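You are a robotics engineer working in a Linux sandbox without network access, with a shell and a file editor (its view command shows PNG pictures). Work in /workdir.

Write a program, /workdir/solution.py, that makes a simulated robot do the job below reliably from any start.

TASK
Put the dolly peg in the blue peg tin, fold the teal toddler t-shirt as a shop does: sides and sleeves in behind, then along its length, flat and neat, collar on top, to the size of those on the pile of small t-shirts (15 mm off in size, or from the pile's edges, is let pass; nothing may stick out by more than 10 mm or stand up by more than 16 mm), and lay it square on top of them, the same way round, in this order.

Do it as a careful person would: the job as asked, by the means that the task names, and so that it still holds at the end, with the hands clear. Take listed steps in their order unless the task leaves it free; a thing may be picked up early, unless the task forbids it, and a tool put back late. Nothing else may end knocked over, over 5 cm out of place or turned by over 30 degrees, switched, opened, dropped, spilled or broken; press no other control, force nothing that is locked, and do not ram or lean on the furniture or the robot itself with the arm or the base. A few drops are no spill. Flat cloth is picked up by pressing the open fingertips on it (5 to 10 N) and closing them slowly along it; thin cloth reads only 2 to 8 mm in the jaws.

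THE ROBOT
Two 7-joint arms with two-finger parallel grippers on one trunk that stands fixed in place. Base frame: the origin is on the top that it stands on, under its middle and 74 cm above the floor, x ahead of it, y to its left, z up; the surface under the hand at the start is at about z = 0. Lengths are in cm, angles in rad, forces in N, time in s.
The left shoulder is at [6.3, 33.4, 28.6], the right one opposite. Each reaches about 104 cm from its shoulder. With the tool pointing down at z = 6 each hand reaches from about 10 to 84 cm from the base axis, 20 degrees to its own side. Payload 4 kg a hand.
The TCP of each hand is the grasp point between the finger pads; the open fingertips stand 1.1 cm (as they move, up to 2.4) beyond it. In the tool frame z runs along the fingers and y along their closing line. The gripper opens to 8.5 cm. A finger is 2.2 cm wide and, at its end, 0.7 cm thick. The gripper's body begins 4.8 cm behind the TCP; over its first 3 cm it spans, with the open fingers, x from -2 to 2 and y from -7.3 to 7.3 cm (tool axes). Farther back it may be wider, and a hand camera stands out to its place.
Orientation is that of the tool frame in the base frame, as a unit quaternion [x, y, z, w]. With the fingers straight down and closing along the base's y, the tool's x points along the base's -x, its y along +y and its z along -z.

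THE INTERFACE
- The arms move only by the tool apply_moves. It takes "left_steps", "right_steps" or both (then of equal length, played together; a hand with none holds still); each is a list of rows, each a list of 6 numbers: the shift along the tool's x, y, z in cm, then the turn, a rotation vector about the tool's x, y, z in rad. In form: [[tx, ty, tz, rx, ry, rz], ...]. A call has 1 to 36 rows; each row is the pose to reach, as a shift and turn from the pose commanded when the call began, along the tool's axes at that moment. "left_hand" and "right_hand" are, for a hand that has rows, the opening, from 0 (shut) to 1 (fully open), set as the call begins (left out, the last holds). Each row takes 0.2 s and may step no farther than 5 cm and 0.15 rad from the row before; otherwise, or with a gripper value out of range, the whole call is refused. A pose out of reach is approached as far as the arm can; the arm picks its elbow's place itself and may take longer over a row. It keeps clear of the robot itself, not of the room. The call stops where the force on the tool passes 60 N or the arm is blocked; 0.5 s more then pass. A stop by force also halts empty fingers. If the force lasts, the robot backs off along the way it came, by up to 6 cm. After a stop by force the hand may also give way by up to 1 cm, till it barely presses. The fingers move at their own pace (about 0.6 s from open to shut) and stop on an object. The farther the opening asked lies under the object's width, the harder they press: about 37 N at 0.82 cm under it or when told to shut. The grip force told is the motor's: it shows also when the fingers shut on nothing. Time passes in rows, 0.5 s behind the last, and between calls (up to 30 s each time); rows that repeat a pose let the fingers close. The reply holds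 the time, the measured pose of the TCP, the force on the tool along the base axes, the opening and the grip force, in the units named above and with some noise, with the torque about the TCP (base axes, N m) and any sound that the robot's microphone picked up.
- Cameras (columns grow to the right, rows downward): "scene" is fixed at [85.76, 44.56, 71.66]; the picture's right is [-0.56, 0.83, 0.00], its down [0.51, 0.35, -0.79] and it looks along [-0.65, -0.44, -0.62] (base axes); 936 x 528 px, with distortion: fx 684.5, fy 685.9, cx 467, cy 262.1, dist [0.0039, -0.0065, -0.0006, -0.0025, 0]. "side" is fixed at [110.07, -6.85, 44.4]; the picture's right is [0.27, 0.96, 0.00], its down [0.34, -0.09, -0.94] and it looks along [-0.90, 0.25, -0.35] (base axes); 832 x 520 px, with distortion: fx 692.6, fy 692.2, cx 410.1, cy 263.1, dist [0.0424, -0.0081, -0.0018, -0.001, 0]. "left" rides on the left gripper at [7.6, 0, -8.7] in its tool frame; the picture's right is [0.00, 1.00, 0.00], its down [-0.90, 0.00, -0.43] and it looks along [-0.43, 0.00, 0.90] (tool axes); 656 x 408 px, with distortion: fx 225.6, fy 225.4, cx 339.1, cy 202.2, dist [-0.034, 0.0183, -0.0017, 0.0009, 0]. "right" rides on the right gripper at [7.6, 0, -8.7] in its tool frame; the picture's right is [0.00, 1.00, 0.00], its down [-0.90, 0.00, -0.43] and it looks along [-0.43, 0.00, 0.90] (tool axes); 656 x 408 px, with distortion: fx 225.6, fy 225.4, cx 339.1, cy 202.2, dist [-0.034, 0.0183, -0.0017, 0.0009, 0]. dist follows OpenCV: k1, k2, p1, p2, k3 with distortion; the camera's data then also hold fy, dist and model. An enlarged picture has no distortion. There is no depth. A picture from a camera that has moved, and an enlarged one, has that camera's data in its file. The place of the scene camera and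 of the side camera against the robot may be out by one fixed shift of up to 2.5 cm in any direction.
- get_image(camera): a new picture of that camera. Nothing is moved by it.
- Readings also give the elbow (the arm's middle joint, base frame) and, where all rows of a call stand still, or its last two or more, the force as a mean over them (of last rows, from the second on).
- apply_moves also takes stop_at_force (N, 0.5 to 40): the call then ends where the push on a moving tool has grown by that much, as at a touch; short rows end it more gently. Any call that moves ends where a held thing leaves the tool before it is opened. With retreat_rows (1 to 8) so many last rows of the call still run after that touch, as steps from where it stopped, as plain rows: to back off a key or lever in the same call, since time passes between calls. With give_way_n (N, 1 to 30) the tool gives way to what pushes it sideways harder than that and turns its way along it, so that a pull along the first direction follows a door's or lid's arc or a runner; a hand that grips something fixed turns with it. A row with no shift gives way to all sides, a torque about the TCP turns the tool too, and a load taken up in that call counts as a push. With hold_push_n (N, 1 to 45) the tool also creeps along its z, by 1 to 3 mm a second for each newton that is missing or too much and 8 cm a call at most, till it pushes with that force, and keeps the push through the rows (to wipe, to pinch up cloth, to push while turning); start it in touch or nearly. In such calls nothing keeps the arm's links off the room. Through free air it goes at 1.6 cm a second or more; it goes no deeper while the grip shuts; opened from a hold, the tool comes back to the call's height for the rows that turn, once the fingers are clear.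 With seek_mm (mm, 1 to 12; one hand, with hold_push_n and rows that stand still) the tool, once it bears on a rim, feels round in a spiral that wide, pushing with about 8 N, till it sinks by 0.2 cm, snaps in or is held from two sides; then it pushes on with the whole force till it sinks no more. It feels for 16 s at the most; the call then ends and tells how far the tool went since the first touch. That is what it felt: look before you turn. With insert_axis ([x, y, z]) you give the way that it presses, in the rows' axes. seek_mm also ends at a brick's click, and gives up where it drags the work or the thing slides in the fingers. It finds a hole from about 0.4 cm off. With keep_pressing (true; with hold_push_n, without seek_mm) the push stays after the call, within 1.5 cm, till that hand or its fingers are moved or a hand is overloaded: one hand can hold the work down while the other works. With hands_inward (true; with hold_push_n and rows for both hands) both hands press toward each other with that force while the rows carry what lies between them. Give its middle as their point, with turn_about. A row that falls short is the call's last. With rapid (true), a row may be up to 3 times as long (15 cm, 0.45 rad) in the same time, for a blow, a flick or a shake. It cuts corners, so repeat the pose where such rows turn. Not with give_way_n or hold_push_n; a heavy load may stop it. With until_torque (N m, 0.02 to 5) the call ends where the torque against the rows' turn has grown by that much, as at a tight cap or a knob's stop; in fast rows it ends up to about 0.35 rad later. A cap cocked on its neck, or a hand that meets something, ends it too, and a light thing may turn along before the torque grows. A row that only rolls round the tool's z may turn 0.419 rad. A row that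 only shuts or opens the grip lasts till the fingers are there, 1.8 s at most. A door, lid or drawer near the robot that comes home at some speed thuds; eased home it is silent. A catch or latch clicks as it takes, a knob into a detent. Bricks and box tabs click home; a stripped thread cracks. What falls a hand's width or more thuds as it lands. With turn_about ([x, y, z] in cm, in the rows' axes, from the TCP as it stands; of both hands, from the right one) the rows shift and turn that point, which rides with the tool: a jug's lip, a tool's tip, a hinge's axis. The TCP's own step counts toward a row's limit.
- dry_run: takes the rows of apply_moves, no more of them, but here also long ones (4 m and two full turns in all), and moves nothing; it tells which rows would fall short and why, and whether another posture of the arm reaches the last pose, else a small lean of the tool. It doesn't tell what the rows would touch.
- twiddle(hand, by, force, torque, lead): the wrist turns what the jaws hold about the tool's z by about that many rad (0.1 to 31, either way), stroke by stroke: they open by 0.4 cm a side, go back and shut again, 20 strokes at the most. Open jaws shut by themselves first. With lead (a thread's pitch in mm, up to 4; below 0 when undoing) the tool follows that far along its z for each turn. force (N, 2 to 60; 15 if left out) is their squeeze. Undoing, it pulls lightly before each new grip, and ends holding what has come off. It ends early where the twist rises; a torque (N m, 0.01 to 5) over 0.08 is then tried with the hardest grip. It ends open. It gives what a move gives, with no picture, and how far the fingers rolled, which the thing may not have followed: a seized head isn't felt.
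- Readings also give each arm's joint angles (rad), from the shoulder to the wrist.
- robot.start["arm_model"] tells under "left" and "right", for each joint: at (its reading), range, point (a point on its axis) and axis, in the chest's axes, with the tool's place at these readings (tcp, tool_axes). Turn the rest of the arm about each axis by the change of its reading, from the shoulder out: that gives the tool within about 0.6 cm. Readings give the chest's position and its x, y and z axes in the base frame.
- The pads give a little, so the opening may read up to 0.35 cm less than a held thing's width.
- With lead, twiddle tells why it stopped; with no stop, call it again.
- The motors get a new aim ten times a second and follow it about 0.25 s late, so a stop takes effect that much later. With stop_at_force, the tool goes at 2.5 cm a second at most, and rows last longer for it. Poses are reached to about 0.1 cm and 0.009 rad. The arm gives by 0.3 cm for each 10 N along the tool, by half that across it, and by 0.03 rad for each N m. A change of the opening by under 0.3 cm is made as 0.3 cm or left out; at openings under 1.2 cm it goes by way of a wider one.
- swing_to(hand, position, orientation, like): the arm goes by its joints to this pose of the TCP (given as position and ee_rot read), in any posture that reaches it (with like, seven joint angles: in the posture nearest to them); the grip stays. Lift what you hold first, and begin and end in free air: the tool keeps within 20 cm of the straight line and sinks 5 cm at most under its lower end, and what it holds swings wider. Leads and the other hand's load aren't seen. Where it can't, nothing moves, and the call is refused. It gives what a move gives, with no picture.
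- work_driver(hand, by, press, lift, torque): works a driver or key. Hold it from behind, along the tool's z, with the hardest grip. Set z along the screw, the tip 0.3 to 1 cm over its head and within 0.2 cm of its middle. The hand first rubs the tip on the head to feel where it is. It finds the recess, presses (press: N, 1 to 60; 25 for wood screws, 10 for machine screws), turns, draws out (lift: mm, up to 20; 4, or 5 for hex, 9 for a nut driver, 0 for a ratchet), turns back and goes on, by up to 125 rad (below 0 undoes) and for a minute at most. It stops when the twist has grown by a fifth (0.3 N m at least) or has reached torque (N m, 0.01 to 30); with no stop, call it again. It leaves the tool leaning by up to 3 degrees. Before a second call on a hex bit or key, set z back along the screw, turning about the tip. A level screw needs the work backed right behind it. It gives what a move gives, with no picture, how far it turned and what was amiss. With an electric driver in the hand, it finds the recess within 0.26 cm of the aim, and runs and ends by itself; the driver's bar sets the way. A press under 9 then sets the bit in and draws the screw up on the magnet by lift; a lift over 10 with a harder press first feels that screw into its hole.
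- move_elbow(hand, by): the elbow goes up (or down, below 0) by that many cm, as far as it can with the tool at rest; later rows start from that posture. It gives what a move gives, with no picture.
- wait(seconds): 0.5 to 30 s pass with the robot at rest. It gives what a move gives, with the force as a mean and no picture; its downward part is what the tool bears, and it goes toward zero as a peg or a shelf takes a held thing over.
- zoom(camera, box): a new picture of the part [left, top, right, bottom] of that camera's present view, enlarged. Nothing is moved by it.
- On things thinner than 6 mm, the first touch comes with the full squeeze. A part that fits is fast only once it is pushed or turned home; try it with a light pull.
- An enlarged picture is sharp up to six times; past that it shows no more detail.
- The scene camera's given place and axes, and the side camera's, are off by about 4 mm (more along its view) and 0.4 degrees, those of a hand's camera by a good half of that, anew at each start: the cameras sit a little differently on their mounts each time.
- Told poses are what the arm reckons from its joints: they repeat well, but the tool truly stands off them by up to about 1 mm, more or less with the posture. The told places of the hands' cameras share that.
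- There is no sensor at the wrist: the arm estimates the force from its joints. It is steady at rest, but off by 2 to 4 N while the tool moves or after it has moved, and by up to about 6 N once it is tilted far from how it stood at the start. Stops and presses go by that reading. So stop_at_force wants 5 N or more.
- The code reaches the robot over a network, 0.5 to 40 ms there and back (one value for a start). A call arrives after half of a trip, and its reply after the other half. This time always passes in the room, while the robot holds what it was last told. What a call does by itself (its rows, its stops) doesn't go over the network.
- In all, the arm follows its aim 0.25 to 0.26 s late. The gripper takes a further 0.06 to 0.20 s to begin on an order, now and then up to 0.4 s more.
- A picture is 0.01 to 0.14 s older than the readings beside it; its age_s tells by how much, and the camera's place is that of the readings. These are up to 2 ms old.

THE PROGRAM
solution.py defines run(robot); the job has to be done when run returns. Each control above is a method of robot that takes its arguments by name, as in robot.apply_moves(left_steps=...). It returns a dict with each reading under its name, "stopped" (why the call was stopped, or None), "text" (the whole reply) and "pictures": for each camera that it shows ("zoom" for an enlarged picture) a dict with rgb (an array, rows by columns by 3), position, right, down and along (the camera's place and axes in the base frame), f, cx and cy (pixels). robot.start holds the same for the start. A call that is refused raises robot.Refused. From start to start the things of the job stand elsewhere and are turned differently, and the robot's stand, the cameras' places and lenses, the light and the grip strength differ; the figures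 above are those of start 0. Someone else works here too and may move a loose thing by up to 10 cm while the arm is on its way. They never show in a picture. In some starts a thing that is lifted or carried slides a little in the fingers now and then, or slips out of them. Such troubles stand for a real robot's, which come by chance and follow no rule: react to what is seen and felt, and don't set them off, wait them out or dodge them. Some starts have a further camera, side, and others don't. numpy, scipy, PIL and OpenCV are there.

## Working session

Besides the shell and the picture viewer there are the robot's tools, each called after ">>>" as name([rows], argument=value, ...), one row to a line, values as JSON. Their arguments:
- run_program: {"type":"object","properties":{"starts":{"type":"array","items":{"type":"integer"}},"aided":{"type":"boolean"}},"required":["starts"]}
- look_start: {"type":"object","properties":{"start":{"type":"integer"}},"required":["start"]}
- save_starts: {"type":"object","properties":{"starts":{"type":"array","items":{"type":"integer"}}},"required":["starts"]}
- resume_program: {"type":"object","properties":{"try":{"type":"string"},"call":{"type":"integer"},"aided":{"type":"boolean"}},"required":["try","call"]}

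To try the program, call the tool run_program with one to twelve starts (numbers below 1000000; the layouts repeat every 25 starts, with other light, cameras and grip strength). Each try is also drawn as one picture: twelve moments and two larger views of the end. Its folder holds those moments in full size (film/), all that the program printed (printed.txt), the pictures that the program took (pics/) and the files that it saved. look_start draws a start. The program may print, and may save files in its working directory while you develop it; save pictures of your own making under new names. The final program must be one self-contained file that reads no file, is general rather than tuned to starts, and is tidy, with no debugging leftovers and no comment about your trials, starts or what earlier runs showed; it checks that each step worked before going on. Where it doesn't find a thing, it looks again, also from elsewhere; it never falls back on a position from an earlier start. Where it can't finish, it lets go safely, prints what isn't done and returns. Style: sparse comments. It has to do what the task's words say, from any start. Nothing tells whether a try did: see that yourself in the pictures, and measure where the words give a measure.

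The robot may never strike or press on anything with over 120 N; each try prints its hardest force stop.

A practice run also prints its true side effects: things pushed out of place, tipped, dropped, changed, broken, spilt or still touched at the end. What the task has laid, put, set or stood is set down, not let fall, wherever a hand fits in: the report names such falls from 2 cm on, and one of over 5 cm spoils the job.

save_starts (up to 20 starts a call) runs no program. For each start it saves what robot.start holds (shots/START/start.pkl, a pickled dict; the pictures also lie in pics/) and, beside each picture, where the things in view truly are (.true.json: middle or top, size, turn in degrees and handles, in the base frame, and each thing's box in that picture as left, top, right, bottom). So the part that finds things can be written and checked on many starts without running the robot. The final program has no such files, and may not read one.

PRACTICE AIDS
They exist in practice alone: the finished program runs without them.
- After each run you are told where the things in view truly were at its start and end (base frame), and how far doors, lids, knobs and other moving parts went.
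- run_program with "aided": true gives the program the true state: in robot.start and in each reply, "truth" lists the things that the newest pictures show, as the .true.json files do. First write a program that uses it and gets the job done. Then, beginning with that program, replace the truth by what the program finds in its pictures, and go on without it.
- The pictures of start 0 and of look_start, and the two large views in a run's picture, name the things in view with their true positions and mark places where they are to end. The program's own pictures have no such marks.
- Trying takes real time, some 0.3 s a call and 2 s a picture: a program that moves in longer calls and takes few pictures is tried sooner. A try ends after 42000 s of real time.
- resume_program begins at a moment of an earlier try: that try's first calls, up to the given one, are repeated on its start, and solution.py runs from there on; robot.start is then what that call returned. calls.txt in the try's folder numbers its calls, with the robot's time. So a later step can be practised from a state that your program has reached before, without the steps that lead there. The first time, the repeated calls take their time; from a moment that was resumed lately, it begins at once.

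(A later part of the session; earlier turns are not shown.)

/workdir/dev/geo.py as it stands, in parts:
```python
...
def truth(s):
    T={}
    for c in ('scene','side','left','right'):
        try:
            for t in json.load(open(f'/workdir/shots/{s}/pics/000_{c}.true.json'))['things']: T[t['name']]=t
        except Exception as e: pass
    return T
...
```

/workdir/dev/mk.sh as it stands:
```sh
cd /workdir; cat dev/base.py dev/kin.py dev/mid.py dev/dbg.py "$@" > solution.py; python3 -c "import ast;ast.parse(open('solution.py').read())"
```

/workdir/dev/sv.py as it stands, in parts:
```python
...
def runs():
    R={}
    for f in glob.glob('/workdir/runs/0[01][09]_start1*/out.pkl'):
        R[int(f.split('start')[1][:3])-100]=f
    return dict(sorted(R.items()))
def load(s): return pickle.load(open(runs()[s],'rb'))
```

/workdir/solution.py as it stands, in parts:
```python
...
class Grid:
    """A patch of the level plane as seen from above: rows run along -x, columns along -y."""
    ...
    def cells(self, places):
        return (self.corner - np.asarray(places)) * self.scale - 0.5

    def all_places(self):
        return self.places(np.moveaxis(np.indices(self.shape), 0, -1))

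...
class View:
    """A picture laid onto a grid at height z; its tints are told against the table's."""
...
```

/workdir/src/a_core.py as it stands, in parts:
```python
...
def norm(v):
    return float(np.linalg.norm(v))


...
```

```bash
cd /workdir; cat src/b_see.py src/c_tmp.py src/z_dbg.py src/mk.sh
```

```text
class Grid:
    """A patch of the level plane as seen from above: rows run along -x, columns along -y."""

    def __init__(self, centre, half, scale):
        self.scale = scale
        self.corner = xy(centre) + half
        self.shape = tuple(np.broadcast_to(np.round(2 * np.asarray(half) * scale).astype(int), 2))

    def places(self, cells):
        return self.corner - (np.asarray(cells) + 0.5) / self.scale

    def cells(self, places):
        return (self.corner - np.asarray(places)) * self.scale - 0.5

    def all_places(self):
        return self.places(np.moveaxis(np.indices(self.shape), 0, -1))

    def sample(self, field, places, outside=0.0):
        cells = np.moveaxis(self.cells(places), -1, 0)
        return ndimage.map_coordinates(field, cells, order=1, cval=outside, output=float)

    def disc(self, radius):
        n = 2 * max(1, round(radius * self.scale)) + 1
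        return cv2.getStructuringElement(cv2.MORPH_ELLIPSE, (n, n))

    def opened(self, mask, radius):
        return cv2.morphologyEx(mask.astype(np.uint8), cv2.MORPH_OPEN, self.disc(radius)) > 0

    def closed(self, mask, radius):
        return cv2.morphologyEx(mask.astype(np.uint8), cv2.MORPH_CLOSE, self.disc(radius)) > 0

    def depth(self, mask):
        """Distance to the mask's edge, above zero inside it."""
        return (ndimage.distance_transform_edt(mask) - ndimage.distance_transform_edt(~mask) - np.where(mask, 0.5, -0.5)) / self.scale

    def blobs(self, mask, least):
        labels, n = ndimage.label(mask)
        sizes = np.bincount(labels.ravel(), minlength=n + 1)[1:] / self.scale ** 2
        return [ndimage.binary_fill_holes(labels == i + 1) for i in np.argsort(-sizes) if sizes[i] >= least]

    def area(self, mask):
        return mask.sum() / self.scale ** 2

    def outline(self, mask):
        found = cv2.findContours(mask.astype(np.uint8), cv2.RETR_EXTERNAL, cv2.CHAIN_APPROX_NONE)[0]
        return self.places(max(found, key=len)[:, 0, ::-1])

    def filled(self, polygon):
        mask = np.zeros(self.shape, np.uint8)
        return cv2.fillPoly(mask, [np.round(self.cells(polygon)[:, ::-1] * 16).astype(np.int32)], 1, shift=4) > 0


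def tints(rgb):
    """Green against red, and blue against green."""
    f = np.log(rgb.astype(np.float32) + 2)
    return f[..., 1] - f[..., 0], f[..., 2] - f[..., 1]


class View:
    """A picture laid onto a grid at height z; its tints are told against the table's."""

    def __init__(self, pic, grid, z, table):
        self.grid, self.eye = grid, np.asarray(pic["position"], float)
        places = grid.all_places()
        uv = np.nan_to_num(project(pic, np.dstack([places, np.full(grid.shape, z)])), nan=-9).astype(np.float32)
        h, w = pic["rgb"].shape[:2]
        self.seen = (uv[..., 0] > 1) & (uv[..., 0] < w - 2) & (uv[..., 1] > 1) & (uv[..., 1] < h - 2)
        self.rgb = cv2.remap(np.asarray(pic["rgb"], np.float32), uv[..., 0], uv[..., 1], cv2.INTER_LINEAR)
        soft = cv2.GaussianBlur(self.rgb, (0, 0), 1.0)
        u, v = tints(soft)
        self.u, self.v, self.light = u - table[0], v - table[1], soft[..., 1] / table[2]
        self.clipped = soft[..., 0] > 247

    def table(self):
        return self.seen & (self.u > -0.075) & ((self.u < 0.1) | self.clipped & (self.u < 0.25)) & (np.abs(self.v) < 0.17)

    def teal(self):
        return self.seen & (self.u > 0.34) & (self.v > 0.45 * self.u) & (self.v < 1.05 * self.u) & (self.light > 0.15)

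    def blue(self):
        return self.seen & (self.u > 0.25) & (self.v > 0.57) & (self.v > 1.2 * self.u)

    def red(self):
        return self.seen & (self.u < -0.2) & (self.v > 0.2)


def table_colour(pic):
    """The commonest wood colour of the top ahead of the robot, and how much of it is washed out."""
    rgb = View(pic, Grid((32, 0), np.array([22, 30]), 2), 0, (0, 0, 1)).rgb.reshape(-1, 3)
    u, v = tints(rgb)
    wood = (rgb[:, 1] > 40) & (u < 0.02) & (u > -0.45) & (v < -0.1)
    if wood.sum() < 200:
        return (-0.25, -0.43, 130.0), 1.0
    return (np.median(u[wood]), np.median(v[wood]), np.median(rgb[wood, 1])), float(np.mean(rgb[:, 1] > 245))


UPPER, FORE, HAND, SHOULDER_Z = 42.1, 31.4, 31.0, 28.6


def fingers_way(lean):
    a = np.linalg.norm(lean, axis=-1, keepdims=True)
    return np.concatenate([lean * np.sinc(a / math.pi), -np.cos(a)], -1)


def limbs(base, tcp, lean):
    """Shoulder, elbow, wrist of an arm with its elbow up, and how far its joints are from their ends."""
    way = fingers_way(lean)
    wrist = tcp - HAND * way
    shoulder = np.broadcast_to(at(base, SHOULDER_Z), wrist.shape)
    span = wrist - shoulder
    d = np.linalg.norm(span, axis=-1, keepdims=True)
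    ahead = span / d
    rise = UP - ahead * ahead[..., 2:]
    rise /= np.linalg.norm(rise, axis=-1, keepdims=True) + 1e-9
    cos = np.clip((UPPER ** 2 + d * d - FORE ** 2) / (2 * UPPER * d), -1, 1)
    elbow = shoulder + UPPER * (cos * ahead + np.sqrt(1 - cos * cos) * rise)
    fore = wrist - elbow
    bend = np.arccos(np.clip((fore * way).sum(-1) / np.linalg.norm(fore, axis=-1), -1, 1))
    spare = np.minimum(np.minimum(d[..., 0] - 25.5, 70.5 - d[..., 0]), (1.92 - bend) * 30)
    return shoulder, elbow, wrist, spare


def reachable(bot, s, q):
    out = unit(xy(q) - bot.arm[s].base)
    ts = np.array(sorted(np.arange(-0.9, 1.3, 0.02), key=abs))
    leans = q[4:] + ts[:, None] * out
    spare = limbs(bot.arm[s].base, q[:3], leans)[3]
    i = np.argmax(spare >= 0) if spare.max() >= 0 else spare.argmax()
    return np.r_[q[:4], leans[i]]


def travel(bot, *ways, **opts):
    now, fine = {s: bot.cmd[s] for s in ways[0]}, []
    for way in ways:
        n = max(1, math.ceil(max(norm(way[s][:3] - now[s][:3]) for s in now) / 14.2))
        fine += [{s: reachable(bot, s, now[s] + (way[s] - now[s]) * (i + 1) / n) for s in now} for i in range(n)]
        now = way
    return bot.go(*fine, **opts)


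HALF = [(14.5, 0), (14.5, 22.3), (18, 21.5), (21.5, 28.5), (14.5, 34), (6, 37), (0, 36)]
SHIRT = np.array(HALF + [(-a, b) for a, b in HALF[-2::-1]]) - [0, 18.5]


def dense(polygon, step=1.0):
    return np.vstack([np.linspace(a, b, int(norm(b - a) / step) + 1, endpoint=False) for a, b in zip(polygon, np.roll(polygon, -1, 0))])


def placed(shape, centre, angle):
    """Points given as (across, along) in the base frame; across counts to the left of the heading."""
    e = along(angle)
    shape = np.asarray(shape, float)
    return centre + shape[..., :1] * left_of(e) + shape[..., 1:] * e


class Cloth:
    def __init__(self, view):
        self.view, self.grid = view, view.grid
        g = self.grid
        teal = g.opened(view.teal(), 0.15)
        self.mask = g.blobs(g.closed(teal, 0.3), 30)[0]
        self.area = g.area(self.mask)
        self.edge = g.outline(self.mask)
        self.middle = g.places(ndimage.center_of_mass(self.mask))
        self.depth = g.depth(self.mask)
        self.print_area = g.area((self.depth > 1.5) & ~teal & (view.light > 0.6))

    def extreme(self, way, near=None, within=5.0):
        edge = self.edge if near is None else self.edge[np.linalg.norm(self.edge - near, axis=1) < within]
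        if not len(edge):
            edge = self.edge[[np.linalg.norm(self.edge - near, axis=1).argmin()]]
        reach = edge @ way
        return edge[reach > reach.max() - 0.15].mean(0)

    def fit(self, shape):
        rim = dense(shape)
        miss = lambda x: self.grid.sample(self.depth, placed(rim, x[:2], x[2]), -9)
        cost = lambda x: np.minimum(np.abs(miss(x)), 2.5).mean()
        seeds = sorted(([*(self.middle - placed(rim.mean(0), 0, a)), a] for a in np.radians(np.arange(0, 360, 10))), key=cost)
        fits = [optimize.least_squares(miss, x, loss="cauchy", f_scale=0.6, x_scale=[1, 1, 0.05], diff_step=None, max_nfev=25).x for x in seeds[:8]]
        best = min(fits, key=cost)
        return best[:2], best[2], cost(best)
import time,os,re,pickle
T0=time.time()
def dev_model():
    return pickle.load(open('/workdir/shots/0/start.pkl','rb'))
def log(*a):
    with open('log.txt','a') as f: print(*a,file=f)
def startno():
    m=re.search(r'start(\d+)',os.getcwd()); return int(m.group(1)) if m else -1
def tru(b):
    return {t['name']:t for t in b.last.get('truth') or []}
def tee(b):
    return tru(b).get('teal toddler t-shirt')
def show(b,tag):
    L=b.last; t=tee(b)
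    s=f"[{time.time()-T0:5.0f}r {L['time']:5.1f}s] {tag} {'STOP ' if L['stopped'] else ''}"
    for h in SIDES:
        s+=f" | {h[0]} {[round(v,1) for v in L[h+'_position']]} w{L[h+'_width']} g{L[h+'_gripper_force']} F{L[h+'_ft_force']}"
    if t: s+=f"\n        tee {t['own_corners']} neck {t['neck']} top {t['top_z']} open {t['lies_open']}".replace(', ',',')
    extra=[l for l in L['text'].split('\n') if not re.match(r'(time|left_|right_|chest|left joints|right joints)',l)]
    extra=[l[:200] for l in extra if 'as much as was asked' not in l]
    if extra: s+='\n        '+' / '.join(extra)
    log(s)
def snap(b,*cams):
    for c in cams or ('scene','side'):
        try: b.picture(c)
        except b.robot.Refused: pass
def keep(name,obj):
    pickle.dump(obj,open(name+'.pkl','wb'))
cd /workdir/src; cat [a-y]_*.py z_dbg.py "$@" > ../solution.py; python3 -c "import ast;ast.parse(open('../solution.py').read())"
```

```bash
cd /workdir; cat src/e6.py src/e7.py dev/mock.py dev/tops.py dev/sv.py
```

```text
def run(robot):
    b=Bot(robot); T=dict(tru(b)); out={}
    log({s:(b.cmd[s].round(2),b.last[s+'_joint angles']) for s in SIDES})
    for s,k in (('left',1),('right',-1)):
        b.swing(s,b.eye_pose(s,(38,26*k),58,0.3)); show(b,'swing'); log(b.cmd[s].round(2),b.last[s+'_joint angles'])
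    for s in SIDES:
        out['a_'+s]=b.picture(s); T.update(tru(b))
    b.go({'left':b.eye_pose('left',(52,42),56,0.3),'right':b.eye_pose('right',(42,0),58,0.3)}); show(b,'b')
    for s in SIDES:
        out['b_'+s]=b.picture(s); T.update(tru(b))
    out['truth']=dict(T)
    peg,tin,pile=T['dolly peg'],T['blue peg tin'],T['folded red t-shirt']
    P,N,R=xy(peg['centre']),xy(tin['centre']),xy(pile['centre'])
    park=lambda s: pose((40,50 if s=='left' else -50),32,b.inward(s,(40,50 if s=='left' else -50)))
    s='left' if R[1]>5 else 'right'
    for i,e in enumerate((R+unit(R-b.arm[s].base)*6,R+unit(R-b.arm[s].base)*20)):
        b.go({s:b.eye_pose(s,e,42,0.15-0.3*i),OTHER[s]:park(OTHER[s])}); show(b,'pile')
        pic=b.picture(s); out[f'pile{i}']=zoom_on(b,s,pic,R,17,3)
    s='left' if (P[1]+N[1])>0 else 'right'
    b.go({s:b.eye_pose(s,(P+N)/2+unit(P-b.arm[s].base)*3,42,0.15),OTHER[s]:park(OTHER[s])}); show(b,'both')
    pic=b.picture(s); T.update(tru(b)); out['both']=pic; out['truth2']=dict(T)
    peg,tin=T['dolly peg'],T['blue peg tin']; P,N=xy(peg['centre']),xy(tin['centre'])
    out['peg0']=zoom_on(b,s,pic,P,12); out['tin0']=zoom_on(b,s,pic,N,14)
    y=b.easy(s,P,math.radians(peg['yaw']))
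    b.go({s:pose(P,14,y)},grip={s:4}); show(b,'hover'); log(b.cmd[s].round(2),b.measured(s).round(2),b.last[s+'_joint angles'])
    out['peg1']=b.picture(s); T.update(tru(b)); out['truth3']=dict(T)
    P=xy(T['dolly peg']['centre']); y=b.easy(s,P,math.radians(T['dolly peg']['yaw']))
    b.go({s:pose(P,8,y)},{s:pose(P,2.7,y)},step=3); show(b,'down')
    b.grip({s:0.9}); show(b,'shut')
    y=b.easy(s,N,math.radians(tin['yaw']))
    b.go({s:pose(P,12,b.cmd[s][3])},{s:pose(N,16,y)}); show(b,'over tin')
    out['tin1']=b.picture(s); T.update(tru(b)); out['truth4']=dict(T)
    N=xy(T['blue peg tin']['centre'])
    b.go({s:pose(N,8,y)},{s:pose(N,4.5,y)},step=3); b.go({s:pose(N,2.5,y)},step=.5,stop_at_force=6); show(b,'in')
    b.grip({s:2.6}); b.go({s:pose(N,18,y)}); show(b,'up')
    out['tin2']=b.picture(s); T.update(tru(b)); out['truth5']=dict(T)
    keep('out',out)
STARTS=[2+25*i for i in range(12)]
VAR=[dict(cl=c,op=o,pitch=p,ins=0.0) for c in('par','perp') for o in(2.0,3.0) for p in(0,0.6)]+[
     dict(cl='perp',op=3.0,pitch=0,ins=-1.0),dict(cl='perp',op=4.0,pitch=0,ins=-1.3),dict(cl='par',op=3.0,pitch=0.6,ins=-0.6),dict(cl='par',op=3.0,pitch=0.9,ins=0)]
N=[0]
def scan(b,c,tag,half=30,z=0.4):
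    s=b.eye; o=OTHER[s]
    park=np.array([42,48 if o=='left' else -48.])
    b.go({h:pose(b.cmd[h],max(b.cmd[h][2],10),b.cmd[h][3],b.cmd[h][4:]) for h in SIDES})
    travel(b,{s:b.eye_pose(s,xy(c)+unit(xy(c)-b.arm[s].base)*2,56,0.25),o:pose(park,28,b.inward(o,park))},grip={s:8.5})
    show(b,'look '+tag)
    pic=b.picture(s); col=table_colour(pic)[0]
    zp=zoom_on(b,s,pic,c,half-3)
    cl=Cloth(View(zp,Grid(c,half,8),z,col))
    N[0]+=1; keep(f'v{N[0]}_{tag}',dict(pic=pic,zoom=zp,col=col,c=c,tee=tee(b)))
    g=Grid(c,27,14); im=View(zp,g,z,col).rgb[:,:,::-1].astype(np.uint8).copy()
    for x in range(-50,100,5):
        for y in range(-50,100,5):
            r,q=g.cells([x,y]).astype(int); cv2.circle(im,(q,r),1,(255,255,255),-1)
            cv2.putText(im,str(y),(q-6,40),0,.45,(0,0,0),1); cv2.putText(im,str(x),(4,r+4),0,.45,(0,0,0),1)
    cv2.imwrite(f'top{N[0]}_{tag}.jpg',im)
    log('area',round(cl.area),'print',round(cl.print_area),tee(b) and tee(b)['corners'])
    return cl
def pinch(b,grips,opening,z=2.45):
    """grips: side -> pose at z=0"""
    up=lambda q,h: np.r_[q[:2],h,q[3:]]
    travel(b,{s:up(q,12) for s,q in grips.items()},{s:up(q,z+1.5) for s,q in grips.items()},grip={s:opening for s in grips})
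    dz={s:-0.9*norm(q[4:])**2*0 for s,q in grips.items()}
    b.go({s:reachable(b,s,up(q,z+dz[s])) for s,q in grips.items()},step=0.8); show(b,'press')
    b.grip({s:0 for s in grips}); show(b,'shut')
def release(b,sides,opening=2.5):
    b.grip({s:opening for s in sides}); show(b,'open')
def assign(b,p,q):
    left=np.dot(p-q,[0,1])>0
    return ('left','right') if left else ('right','left')
def yaws(b,s,p0,closing,turn,ends):
    """camera heading for closing direction, such that after the turn it's still mid-range"""
    opts=[b.easy(s,p0,heading(closing)+k*math.pi/2,2*math.pi) for k in (1,-1)]
    return min(opts,key=lambda y:max([abs(y-b.inward(s,p0))]+[abs(y+turn-b.inward(s,p)) for p in ends]))
def carry(b,pts,closings,ends,way,depth,opening,tag,pitch=0.0,inside=None,stretch=None):
    """pts/ends: side->xy; lay moving along way"""
    sides=list(pts)
    turn=wrap(heading(ends['left']-ends['right'])-math.pi/2)-wrap(heading(pts['left']-pts['right'])-math.pi/2) if len(sides)==2 else 0
    starts={s:ends[s]-way*(depth+2) for s in sides}
    y={s:yaws(b,s,pts[s],closings[s],turn,[ends[s],starts[s]]) for s in sides}
    pinch(b,{s:pose(pts[s],0,y[s]) for s in sides},opening)
    snap(b,*sides)
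    top=depth+4
    ways=[]
    if len(sides)==2:
        m0,m1=sum(pts.values())/2,sum(starts.values())/2
        d0,d1=pts['left']-pts['right'],ends['left']-ends['right']
        for t,h in ((0,0.3),(0.33,0.7),(0.66,1),(1,1)):
            d=along(heading(d0)+turn*t)*(norm(d0)+(norm(d1)-norm(d0))*h)/2
            m=m0+(m1-m0)*t
            ways.append({s:pose(m+d*(1 if s=='left' else -1),top*h,y[s]+turn*t) for s in sides})
    else:
        s=sides[0]
        ways=[{s:pose(pts[s],top*.7,y[s])},{s:pose(starts[s],top,y[s])}]
    travel(b,*ways,rest=2); show(b,'hang')
    snap(b,'scene','side',*sides)
    Y={s:y[s]+turn for s in sides}
    travel(b,{s:pose(ends[s]-way*4,5.5,Y[s],-way*pitch) for s in sides},{s:pose(ends[s],2.8,Y[s],-way*pitch) for s in sides}); show(b,'laid')
    release(b,sides)
def corner_pinch(V,corner,t,n):
    if V['cl']=='par': return corner+t*(V['op']/2+0.7)+n*(0.7+V['ins']),t
    return corner+t*1.2+n*(V['op']/2+0.4+V['ins']),n
def side_points(cl,V,c,a,k):
    e=along(a); w=left_of(e)*k
    H=cl.extreme(unit(w-e),placed([14.5*k,-18.5],c,a),6)
    S=cl.extreme(unit(w+0.5*e),placed([21.5*k,10],c,a),7)
    t=unit(-e-0.45*w); n=unit(-w+0.45*e)
    return corner_pinch(V,H,e,-w),corner_pinch(V,S,t,n),H,S
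def fold(b,pts,closings,ends,opening,pitch,z0=2.45,z1=3.0,arc=0.55):
    sides=list(pts)
    y={s:yaws(b,s,pts[s],closings[s],0,[ends[s]]) for s in sides}
    way={s:unit(ends[s]-pts[s]) for s in sides}
    pinch(b,{s:pose(pts[s],0,y[s]) for s in sides},opening,z0)
    snap(b,*sides)
    ways=[]
    for th in np.linspace(0,math.pi,10)[1:]:
        f=(1-math.cos(th))/2
        ways.append({s:pose(pts[s]+(ends[s]-pts[s])*f,2.7+(z1-2.7)*f+math.sin(th)*(0.8+arc*norm(ends[s]-pts[s])/2),y[s],-way[s]*pitch*th/math.pi) for s in sides})
    travel(b,*ways,step=3); show(b,'folded')
    snap(b,*sides)
    release(b,sides,opening)
def run(robot):
    b=Bot(robot); V=VAR[STARTS.index(startno())]; log(V)
    T=dict(tru(b)); t=tee(b)
    for s,k in (('left',1),('right',-1)): b.swing(s,b.eye_pose(s,(38,26*k),58,0.3))
    b.eye=min(SIDES[::-1],key=lambda s:round(table_colour(b.picture(s))[1],1))
    T.update(tru(b)); t=tee(b) or t
    C=np.array([43,10.]); E=math.radians(225)
    cl=scan(b,xy(t['centre']),'start',20,1.0); t=tee(b)
    c=xy(t['centre']); n=unit(xy(t['neck'])-c); m=left_of(n)
    carry(b,{'right':c-8.3*n+5.5*m},{'right':along(heading(n)+math.radians(60))},{'right':np.array([42,-10.])},np.array([0,-1.]),42,3,'kite')
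    cl=scan(b,C,'kite')
    A,B=cl.extreme(np.array([0,-1.])),cl.extreme(np.array([0,1.])); u=unit(B-A); L=norm(B-A)-3
    carry(b,{'right':A+1.5*u,'left':B-1.5*u},{s:left_of(u) for s in SIDES},{'right':np.array([33,10-L/2]),'left':np.array([33,10+L/2])},np.array([-1.,0]),28,3,'diag')
    cl=scan(b,C,'diag')
    S=cl.extreme(np.array([1.,0])); ends=[cl.extreme(unit([-0.5,k])) for k in(1,-1)]; H=min(ends,key=lambda p:norm(p-S))
    log('S',S,'H',H,norm(S-H))
    ps,ph=S+1.4*unit(cl.middle-S),H+1.4*unit(cl.middle-H); sep=max(norm(ps-ph),26)
    hs,hh=assign(b,ps,ph)
    def ends_for(k,sep,hs,hh,ph=(13.5,-17),ps=(20,9)):
        eh,es=placed([ph[0]*k,ph[1]],C,E),placed([ps[0]*k,ps[1]],C,E)
        es=eh+unit(es-eh)*sep
        if hs=='left': eh,es=2*C-eh,2*C-es
        return {hh:eh,hs:es},left_of(along(E))*k*(-1 if hs=='left' else 1)
    chir=lambda h,s,mid: np.sign(np.dot(left_of(s-h),h-mid))
    k=chir(ph,ps,cl.middle)
    if VAR.index(V)%4 in(1,2): k=-k
    ends,way=ends_for(k,sep,hs,hh)
    carry(b,{hs:ps,hh:ph},{hs:left_of(unit(cl.middle-S)),hh:left_of(unit(cl.middle-H))},ends,way,41,3,'side1')
    lead=way
    for i in range(3):
        cl=scan(b,C,f'side{i+1}')
        c,a,cost=cl.fit(SHIRT); log('fit',c.round(1),round(math.degrees(a)),round(cost,2))
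        front=cl.print_area>8
        if i>=1 and not front and (cost<0.8 or i==2): break
        if i==2: return
        k=-np.sign(np.dot(lead,left_of(along(a))))
        (ph,ch),(ps,cs),H,S=side_points(cl,V,c,a,k); log('H',H.round(1),'S',S.round(1),round(norm(H-S),1))
        hs,hh=assign(b,ps,ph)
        ends,lead=ends_for(-k if front else k,max(norm(ps-ph),24)+0.3,hs,hh)
        carry(b,{hs:ps,hh:ph},{hs:cs,hh:ch},ends,lead,41,V['op'],'side',pitch=V['pitch'] if front else 0)
    k=np.sign(np.dot(lead,left_of(along(a))))
    for k in (k,-k):
        e=along(a); w=left_of(e)*k
        (ph,ch),(ps,cs),H,S=side_points(cl,V,c,a,k); log('H',H.round(1),'S',S.round(1),'c',c.round(2),'a',a,'k',k)
        hs,hh=assign(b,ps,ph)
        mirror=lambda p,f:p-2*(np.dot(p-c,w)-f)*w
        fold(b,{hs:ps,hh:ph},{hs:cs,hh:ch},{hs:mirror(ps,9),hh:mirror(ph,8.8)},V['op'],V['pitch'])
        cl=scan(b,C,'fold')
        for bb in (-16,-8,0,8,13):
            sel=cl.edge[np.abs((cl.edge-c)@e-bb)<.3]; log('  at',bb,np.round([((sel-c)@w).min(),((sel-c)@w).max()],1) if len(sel) else None)
    e=along(a); w=left_of(e); top=cl.extreme(e)@e; hem=np.median([cl.extreme(-e,placed([x,-18.5],c,a),2.5)@e for x in(-6,0,6)]); log('length',top-hem)
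    pts={};cls={};ends={}
    P=[cl.extreme(unit(w*k-e)) for k in(1,-1)]; hands=assign(b,*P)
    for s,p,k in zip(hands,P,(1,-1)):
        pts[s],cls[s]=corner_pinch(dict(V,op=3.0),p,-w*k,e)
        ends[s]=pts[s]+2*(top-19.3-pts[s]@e)*e
    fold(b,pts,cls,ends,3.0,V['pitch'],2.55,3.6,0.5)
    cl=scan(b,cl.middle+8*e,'packet',20,1.0)
    top=cl.extreme(e)@e; bot_=cl.extreme(-e)@e; mid=(cl.extreme(w)@w+cl.extreme(-w)@w)/2; log('packet',top-bot_,cl.extreme(w)@w-cl.extreme(-w)@w)
    pile=T['folded red t-shirt']; d=along(math.radians(pile['yaw']+90)); R=xy(pile['centre'])
    R=np.array([48,12.]); d=np.array([1.,0])
    P=[(top-4.2)*e+(mid+7.3*k)*w for k in(1,-1)]; hands=assign(b,*P)
    pts=dict(zip(hands,P)); ends={s:R+d*6+left_of(d)*7.5*(1 if s=='left' else -1) for s in SIDES}
    carry(b,pts,{s:e if V['cl']=='perp' else w for s in SIDES},ends,d,16,V['op']+1,'pile',pitch=V['pitch'])
    cl=scan(b,R,'end',20,1.0); snap(b)
import sys,os,pickle,copy; sys.path.insert(0,'/workdir'); sys.path.insert(0,'/workdir/dev')
import numpy as np,cv2,math
from scipy.spatial.transform import Rotation as Rot
import solution as S
from geo import truth
class Mock:
    class Refused(Exception): pass
    def __init__(s,n,polys):
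        s.start=pickle.load(open(f'/workdir/shots/{n%25}/start.pkl','rb')); s.start['truth']=list(truth(n%25).values())
        s.st=dict(s.start); s.polys=polys; s.st['text']=''; s.st['stopped']=None
        s.base={h:np.array(s.start['arm_model'][h]['point'][0][:2]) for h in S.SIDES}; s.ncall=0; s.trace=[]
    def rep(s,**k): s.ncall+=1; return dict(s.st,**k)
    def setp(s,h,p,r):
        s.st[h+'_position']=[float(v) for v in p]; s.st[h+'_ee_rot']=list(r.as_quat())
        inw=S.heading(np.array(p[:2])-s.base[h])+math.pi
        prev=s.st[h+'_joint angles'][6]
        q=S.pose_of(p,r,inw-prev); q7=inw-q[3]
        s.st[h+'_joint angles']=[0]*6+[q7]
        sp=S.limbs(s.base[h],q[:3],q[4:])[3]
        if abs(q7)>3.0 or sp<-3: print('  LIMIT',s.ncall,h,q.round(2),round(q7,2),sp.round(1))
    def swing_to(s,hand,position,orientation,like):
        s.st[hand+'_joint angles']=list(like); s.setp(hand,position,Rot.from_quat(orientation)); s.st['time']+=7; return s.rep()
    def apply_moves(s,**k):
        n=0
        for h in S.SIDES:
            if h+'_steps' in k:
                rows=np.array(k[h+'_steps']); assert 1<=len(rows)<=36 and (n==0 or n==len(rows)); n=len(rows)
                p0,r0=np.array(s.st[h+'_position']),Rot.from_quat(s.st[h+'_ee_rot']); prev=np.zeros(6)
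                for r in rows:
                    a=(Rot.from_rotvec(prev[3:]).inv()*Rot.from_rotvec(r[3:])).magnitude()
                    assert np.linalg.norm(r[:3]-prev[:3])<=5 and a<=.15,(prev,r,a); prev=r
                    s.setp(h,p0+r0.apply(r[:3]),r0*Rot.from_rotvec(r[3:]))
                if h+'_hand' in k: s.st[h+'_width']=max(.3,k[h+'_hand']*8.5); s.st[h+'_gripper_force']=30 if k[h+'_hand']<.05 else 0
            else: assert h+'_hand' not in k
        s.st['time']=round(s.st['time']+.2*n+.5,2); return s.rep()
    def dry_run(s,**k): return s.rep(text='all rows are reached')
    def cam(s,c):
        h=c if c in S.SIDES else 'left'
        p,r=np.array(s.st[h+'_position']),Rot.from_quat(s.st[h+'_ee_rot'])
        return dict(position=p+r.apply(S.CAMERA_AT),right=r.apply([0,1,0]),down=r.apply(S.unit([-.9,0,-.43])),along=r.apply(S.unit([-.43,0,.9])),f=225.6,cx=339.1,cy=202.2)
    def draw(s,pic):
        im=np.zeros((408,656,3),np.uint8); im[:]=(200,158,104)
        for poly,z,col in s.polys(s):
            uv=S.project(pic,np.c_[poly,np.full(len(poly),z)])
            if np.isfinite(uv).all(): cv2.fillPoly(im,[np.clip(uv*8,-1e6,1e6).astype(np.int32)],col,cv2.LINE_AA,3)
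        pic['rgb']=im; return pic
    def get_image(s,camera): return s.rep(pictures={camera:s.draw(s.cam(camera))})
    def zoom(s,camera,box):
        p=s.cam(camera); k=min(656/(box[2]-box[0]),408/(box[3]-box[1]))
        p.update(f=p['f']*k,cx=328+(p['cx']-(box[0]+box[2])/2)*k,cy=204+(p['cy']-(box[1]+box[3])/2)*k)
        return s.rep(pictures={'zoom':s.draw(p)})
TEAL=(115,170,175)
import sys,glob,cv2,numpy as np,re
run=sys.argv[1]; lo,hi=int(sys.argv[2]),int(sys.argv[3]); w=int(sys.argv[4]) if len(sys.argv)>4 else 260
dirs=sorted(glob.glob(f'/workdir/runs/{run}_start*'),key=lambda d:int(d.split('start')[1]))
if len(sys.argv)>5: dirs=[d for d in dirs if d.split('start')[1] in sys.argv[5].split(',')]
rows=[]
for d in dirs:
    fs={int(re.search(r'top(\d+)',f).group(1)):f for f in glob.glob(d+'/top*.jpg')}; r=[]
    for i in range(lo,hi+1):
        j=i if i>0 else max(fs,default=0)+i
        im=cv2.resize(cv2.imread(fs[j]),(w,w),interpolation=cv2.INTER_AREA) if j in fs else np.zeros((w,w,3),np.uint8)
        if j in fs:
            t=d.split('start')[1]+' '+fs[j].split('/top')[1][:-4]
            cv2.putText(im,t,(3,w-6),0,.45,(0,0,0),3); cv2.putText(im,t,(3,w-6),0,.45,(0,255,255),1)
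        r.append(im)
    rows.append(np.hstack(r))
k=max(1,2000//rows[0].shape[1])
while len(rows)%k: rows.append(rows[0]*0)
cv2.imwrite('/workdir/v/s.jpg',np.vstack([np.hstack(rows[i:i+k]) for i in range(0,len(rows),k)]),[1,88])
import sys,glob,pickle; sys.path.insert(0,'/workdir/dev')
from geo import *
def runs():
    R={}
    for f in glob.glob('/workdir/runs/0[01][09]_start1*/out.pkl'):
        R[int(f.split('start')[1][:3])-100]=f
    return dict(sorted(R.items()))
def load(s): return pickle.load(open(runs()[s],'rb'))
```

View /workdir/start0/pics/000_scene.png

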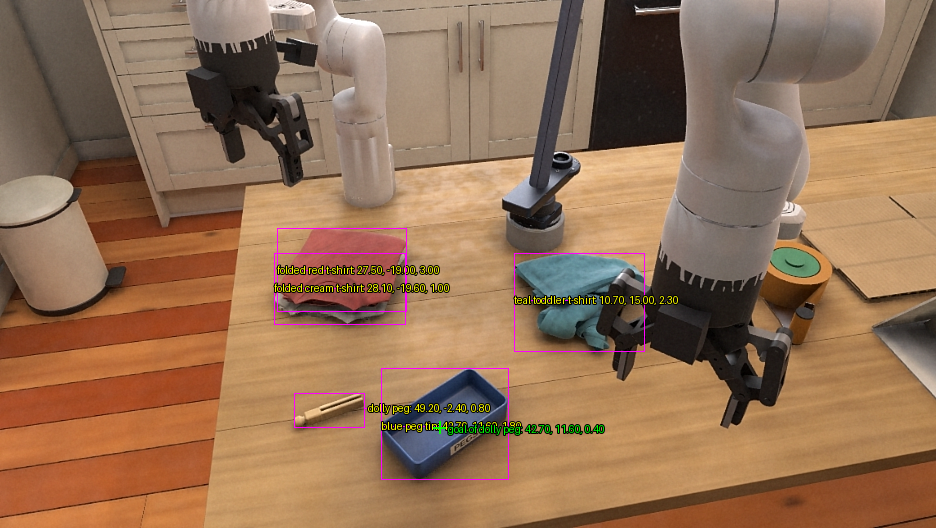

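```bash
cd /workdir; python3 dev/tops.py 011 1 5 400 27,102,227; cat runs/011_start27/calls.txt | cut -c1-110 | head -70; ls runs/011_start27 runs/011_start27/pics | head -90
```

```text
1 7.8 s swing_to
2 15.3 s swing_to
3 15.4 s get_image
4 15.4 s get_image
5 16.1 s apply_moves
6 18.8 s apply_moves
7 18.8 s get_image
8 18.9 s zoom
9 23.0 s apply_moves
10 23.9 s apply_moves
11 25.8 s apply_moves
12 25.8 s get_image
13 31.2 s apply_moves
14 31.2 s get_image
15 31.2 s get_image
16 31.2 s get_image
17 35.1 s apply_moves
18 37.4 s apply_moves
19 38.3 s apply_moves
20 41.4 s apply_moves
21 41.4 s get_image
22 41.4 s zoom
23 46.2 s apply_moves
24 47.1 s apply_moves
25 52.6 s apply_moves
26 52.6 s get_image
27 52.6 s get_image
28 56.5 s apply_moves
29 56.6 s get_image
30 56.6 s get_image
31 56.6 s get_image
32 56.6 s get_image
33 59.5 s apply_moves
34 61.4 s apply_moves
35 62.5 s apply_moves
36 66.8 s apply_moves
37 66.8 s get_image
38 66.8 s zoom
39 70.8 s apply_moves
40 71.8 s apply_moves
41 77.3 s apply_moves
42 77.3 s get_image
43 77.4 s get_image
44 83.8 s apply_moves
45 83.9 s get_image
46 83.9 s get_image
47 83.9 s get_image
48 84.0 s get_image
49 87.4 s apply_moves
50 88.5 s apply_moves
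51 90.2 s apply_moves
52 94.9 s apply_moves
53 94.9 s get_image
54 94.9 s zoom
55 98.8 s apply_moves
56 99.8 s apply_moves
57 105.3 s apply_moves
58 105.3 s get_image
59 105.3 s get_image
60 111.6 s apply_moves
61 111.7 s get_image
62 111.7 s get_image
63 111.7 s get_image
64 111.7 s get_image
65 115.1 s apply_moves
66 116.2 s apply_moves
67 117.3 s apply_moves
68 120.8 s apply_moves
69 120.8 s get_image
70 120.8 s zoom
runs/011_start27:
calls.txt
film
film.png
log.txt
pics
printed.txt
solution.py
top10_end.jpg
top1_start.jpg
top2_kite.jpg
top3_diag.jpg
top4_side1.jpg
top5_side2.jpg
top6_side3.jpg
top7_fold.jpg
top8_fold.jpg
top9_packet.jpg
v10_end.pkl
v1_start.pkl
v2_kite.pkl
v3_diag.pkl
v4_side1.pkl
v5_side2.pkl
v6_side3.pkl
v7_fold.pkl
v8_fold.pkl
v9_packet.pkl

runs/011_start27/pics:
000_left.json
000_left.png
000_right.json
000_right.png
000_scene.json
000_scene.png
000_side.json
000_side.png
005_right.json
005_right.png
006_left.json
006_left.png
009_right.json
009_right.png
010_zoom.json
010_zoom.png
015_right.json
015_right.png
018_scene.json
018_scene.png
019_side.json
019_side.png
020_right.json
020_right.png
026_right.json
026_right.png
027_zoom.json
027_zoom.png
033_right.json
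033_right.png
034_left.json
034_left.png
036_scene.json
036_scene.png
037_side.json
037_side.png
038_right.json
038_right.png
039_left.json
039_left.png
045_right.json
045_right.png
046_zoom.json
046_zoom.png
052_right.json
052_right.png
053_left.json
053_left.png
056_scene.json
056_scene.png
057_side.json
057_side.png
058_right.json
058_right.png
059_left.json
059_left.png
065_right.json
065_right.png
066_zoom.json
066_zoom.png
```

View /workdir/v/s.jpg

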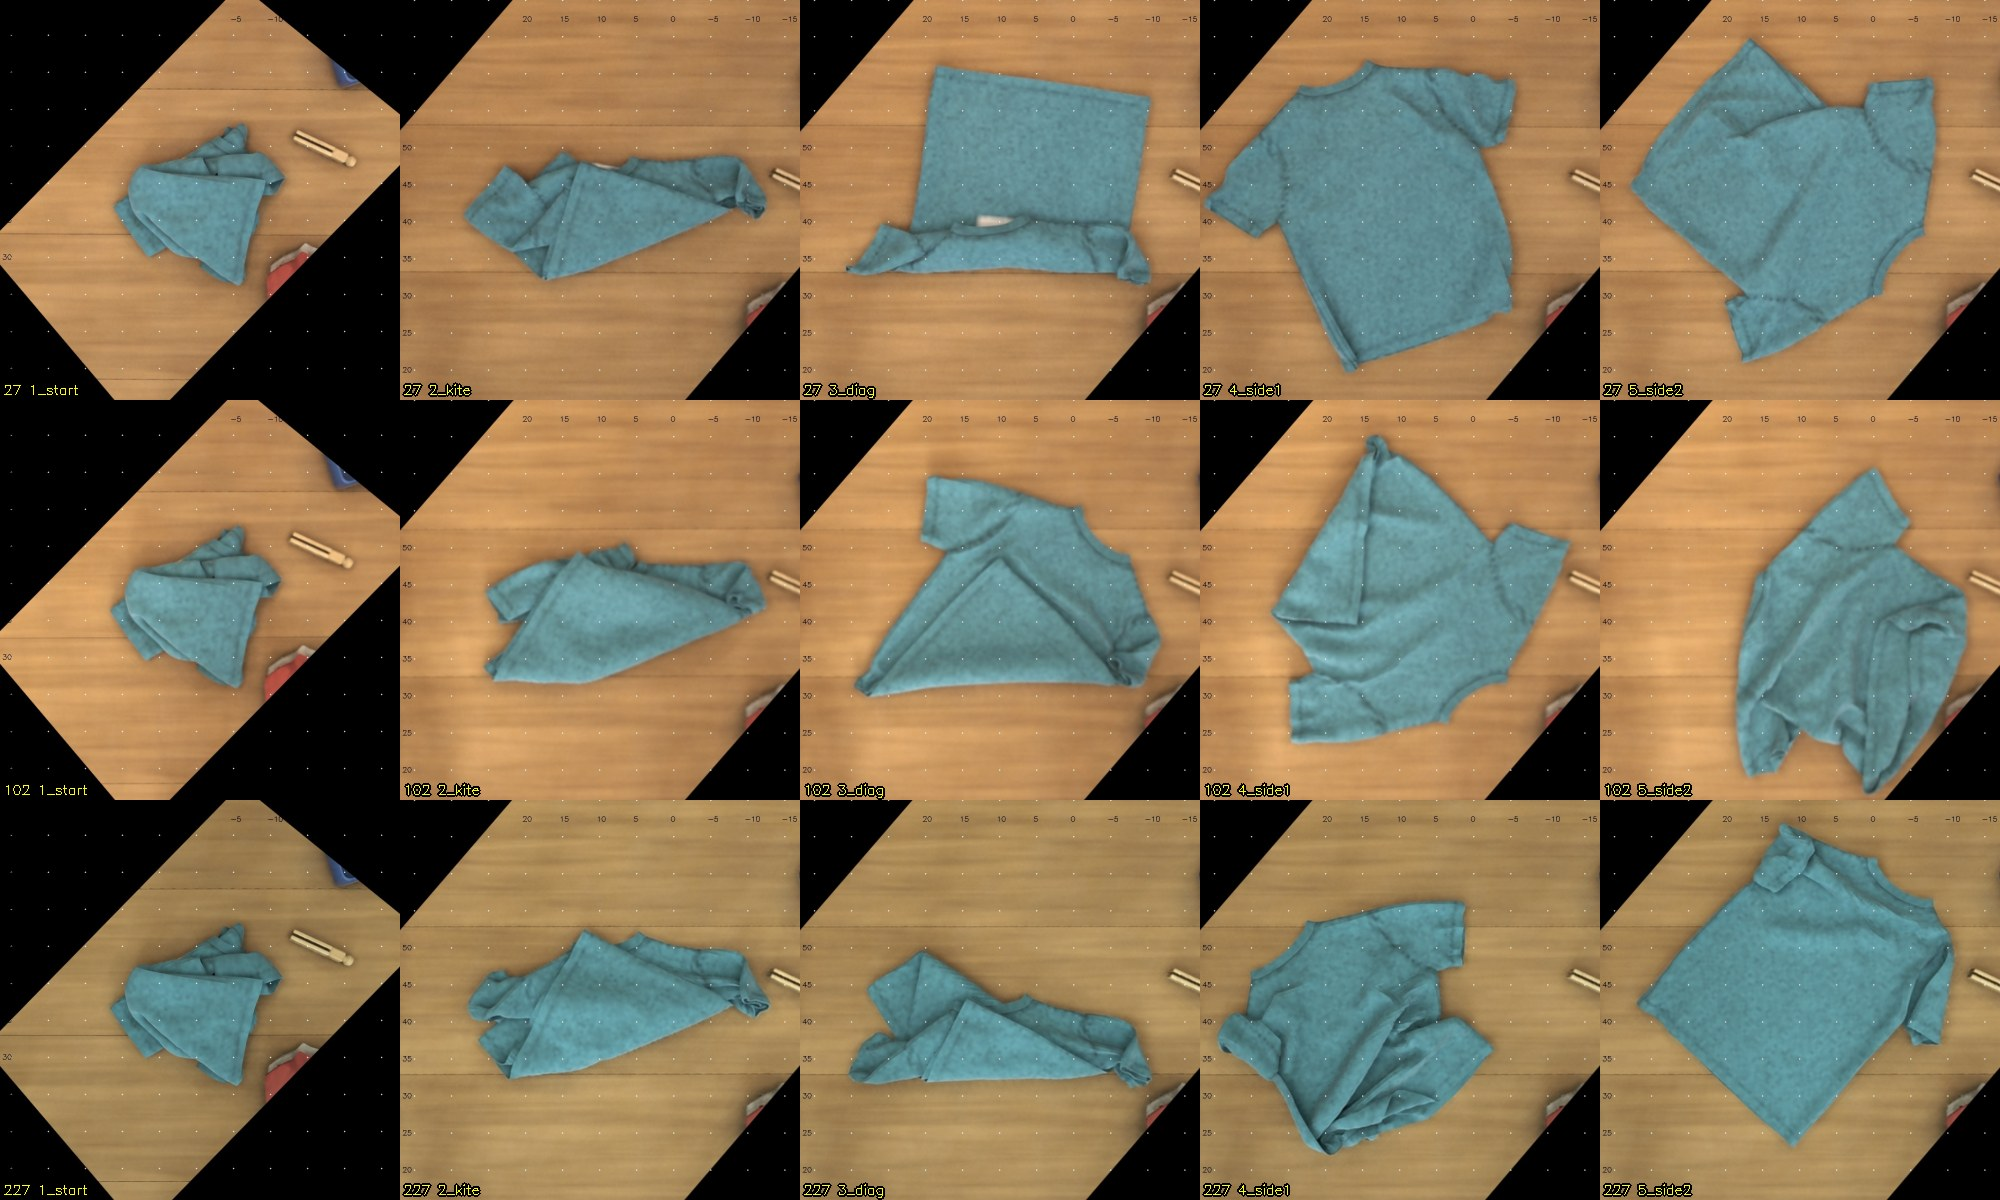

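```bash
cd /workdir; python3 - <<'E'
import pickle,numpy as np,sys,glob
sys.path.insert(0,'dev')
s=pickle.load(open('shots/0/start.pkl','rb'))
print(s['arm_model']['left']['range'])
print([k for k in s.keys()])
import sv
for l in sv.runs():
    o=sv.load(l); msg=''
    import json
    T0={t['name']:t for t in json.load(open(glob.glob(f'shots/{l}/pics/*scene.true.json')[0]))} if False else sv.truth(l)
    for k in ('truth','truth2','truth3','truth4','truth5'):
        for n,t in o.get(k,{}).items():
            if n in T0 and 'centre' in t and 'centre' in T0[n]:
                d=np.linalg.norm(np.array(t['centre'][:2])-T0[n]['centre'][:2])
                if d>0.6 and not(n=='dolly peg' and k in('truth4','truth5')): msg+=f' {k}:{n}:{d:.1f}'
    if msg: print(l,msg)
E
grep -h -o "out of reach.*\|blocked.*" runs/011_*/log.txt | cut -c1-230 | sed 's/[0-9.]\+ cm/N cm/g;s/row [0-9]*/row N/' | sort | uniq -c | sort -rn | head -12; cat dev/geo.py | head -40
```

```text
[[-3.05433, 3.05433], [-2.19911, 2.19911], [-3.05433, 3.05433], [0.03491, 2.53073], [-3.05433, 3.05433], [-2.04204, 2.04204], [-3.05433, 3.05433]]
['stopped', 'text', 'time', 'left_position', 'left_ee_rot', 'left_ft_force', 'left_moment', 'left_width', 'left_gripper_force', 'left_joint angles', 'left_elbow', 'right_position', 'right_ee_rot', 'right_ft_force', 'right_moment', 'right_width', 'right_gripper_force', 'right_joint angles', 'right_elbow', 'chest position', 'chest axes', 'pictures', 'arm_model']
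11  truth4:blue peg tin:1.0 truth5:blue peg tin:1.0
     19 out of reach, approached as far as the arm can: row N (row 1: joint 6, 7 at its end (1 is at the shoulder); short by N cm and 0.122 rad)
      9 out of reach, approached as far as the arm can: row N (row 1: joint 6, 7 at its end (1 is at the shoulder); short by N cm and 0.105 rad)
      5 out of reach, approached as far as the arm can: row N (row 1: joint 6, 7 at its end (1 is at the shoulder); short by N cm and 0.122 rad) / stops so far: 2, the hardest at 60 N
      4 out of reach, approached as far as the arm can: row N (row 1: joint 6, 7 at its end (1 is at the shoulder); short by N cm and 0.105 rad) / stops so far: 2, the hardest at 60 N
      3 out of reach, approached as far as the arm can: row N (row 1: joint 6, 7 at its end (1 is at the shoulder); short by N cm and 0.14 rad) / stops so far: 2, the hardest at 60 N
      3 out of reach, approached as far as the arm can: row N (row 1: joint 6, 7 at its end (1 is at the shoulder); short by N cm and 0.052 rad)
      3 out of reach, approached as far as the arm can: row N (row 1: joint 6, 7 at its end (1 is at the shoulder); short by N cm and 0.017 rad)
      2 out of reach, approached as far as the arm can: row N (row 2: joint 6, 7 at its end (1 is at the shoulder); short by N cm and 0.035 rad)
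      2 out of reach, approached as far as the arm can: row N (row 1: joint 6, 7 at its end (1 is at the shoulder); short by N cm and 0.087 rad)
      2 out of reach, approached as far as the arm can: row N (row 1: joint 6, 7 at its end (1 is at the shoulder); short by N cm and 0.07 rad)
      2 blocked (hand on the other arm); the commanded pose is now the measured one
      1 out of reach, approached as far as the arm can: row N (row 8: the arm would meet the other arm; short by N cm and 0.0 rad)
import numpy as np,cv2,pickle,json
def project(pic,P):
    P=np.asarray(P,float); d=P-np.asarray(pic['position'])
    z=d@np.asarray(pic['along']); z=np.where(z<1e-3,np.nan,z)
    x=d@np.asarray(pic['right'])/z; y=d@np.asarray(pic['down'])/z
    k=pic.get('dist')
    if k is not None:
        r2=x*x+y*y; g=1+k[0]*r2+k[1]*r2*r2+k[4]*r2**3
        x,y=x*g+2*k[2]*x*y+k[3]*(r2+2*x*x), y*g+k[2]*(r2+2*y*y)+2*k[3]*x*y
    return np.stack([pic['cx']+pic['f']*x,pic['cy']+pic.get('fy',pic['f'])*y],-1)
def top(pic,box=(-30,90,-70,70),s=4,z=0):
    xs=np.arange(box[1],box[0],-1/s); ys=np.arange(box[3],box[2],-1/s)
    X,Y=np.meshgrid(xs,ys,indexing='ij')
    uv=np.nan_to_num(project(pic,np.stack([X,Y,X*0+z],-1)),nan=-9).astype(np.float32)
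    return cv2.remap(pic['rgb'],uv[...,0],uv[...,1],cv2.INTER_LINEAR)
def truth(s):
    T={}
    for c in ('scene','side','left','right'):
        try:
            for t in json.load(open(f'/workdir/shots/{s}/pics/000_{c}.true.json'))['things']: T[t['name']]=t
        except Exception as e: pass
    return T
def loadpic(f):
    f=f[:-4] if f.endswith('.png') else f
    p=json.load(open(f+'.json'))
    for k in ('position','right','down','along','dist'):
        if k in p: p[k]=np.array(p[k])
    p['rgb']=cv2.imread(f+'.png')[:,:,::-1].copy()
    return p
def topgrid(pic,c,half=26,s=16,z=0.3):
    box=(c[0]-half,c[0]+half,c[1]-half,c[1]+half)
    im=top(pic,box,s,z)[:,:,::-1].copy()
    for x in range(int(np.ceil(box[0]/5))*5,int(box[1])+1,5):
        r=int((box[1]-x)*s); cv2.line(im,(0,r),(8,r),(0,0,0),1); cv2.putText(im,str(x),(9,r+4),0,.4,(0,0,0),1)
        for y in range(int(np.ceil(box[2]/5))*5,int(box[3])+1,5):
            q=int((box[3]-y)*s); cv2.circle(im,(q,r),1,(255,255,255),-1); cv2.putText(im,str(y),(q-6,12),0,.4,(0,0,0),1)
    return im
```

```bash
cd /workdir; python3 - <<'E'
import pickle,numpy as np,sys,glob,cv2
sys.path.insert(0,'dev'); sys.path.insert(0,'.')
import solution as S, sv
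g=S.Grid((35,0),np.array([45,70]),2.8)
ims=[]
for l in sv.runs():
    o=sv.load(l); acc=np.zeros(g.shape+(3,)); w=np.zeros(g.shape)
    for k in ('a_left','a_right','b_left','b_right'):
        v=S.View(o[k],g,0,(0,0,1)); d=np.linalg.norm(g.all_places()-v.eye[:2],axis=-1); ww=v.seen/(d+10)**6
        acc+=v.rgb*ww[...,None]; w+=ww
    im=(acc/(w[...,None]+1e-30))[:,:,::-1].astype(np.uint8).copy()
    for p in ((6,33),(6,-33),(0,0)): r,c=g.cells(p).astype(int); cv2.circle(im,(c,r),12,(0,0,255),1)
    cv2.putText(im,str(l),(4,20),0,.7,(0,255,255),2); ims.append(im)
while len(ims)%5: ims.append(ims[0]*0)
cv2.imwrite('v/s.jpg',np.vstack([np.hstack(ims[i:i+5]) for i in range(0,len(ims),5)]),[1,88])
E
```

```text
(no output)
```

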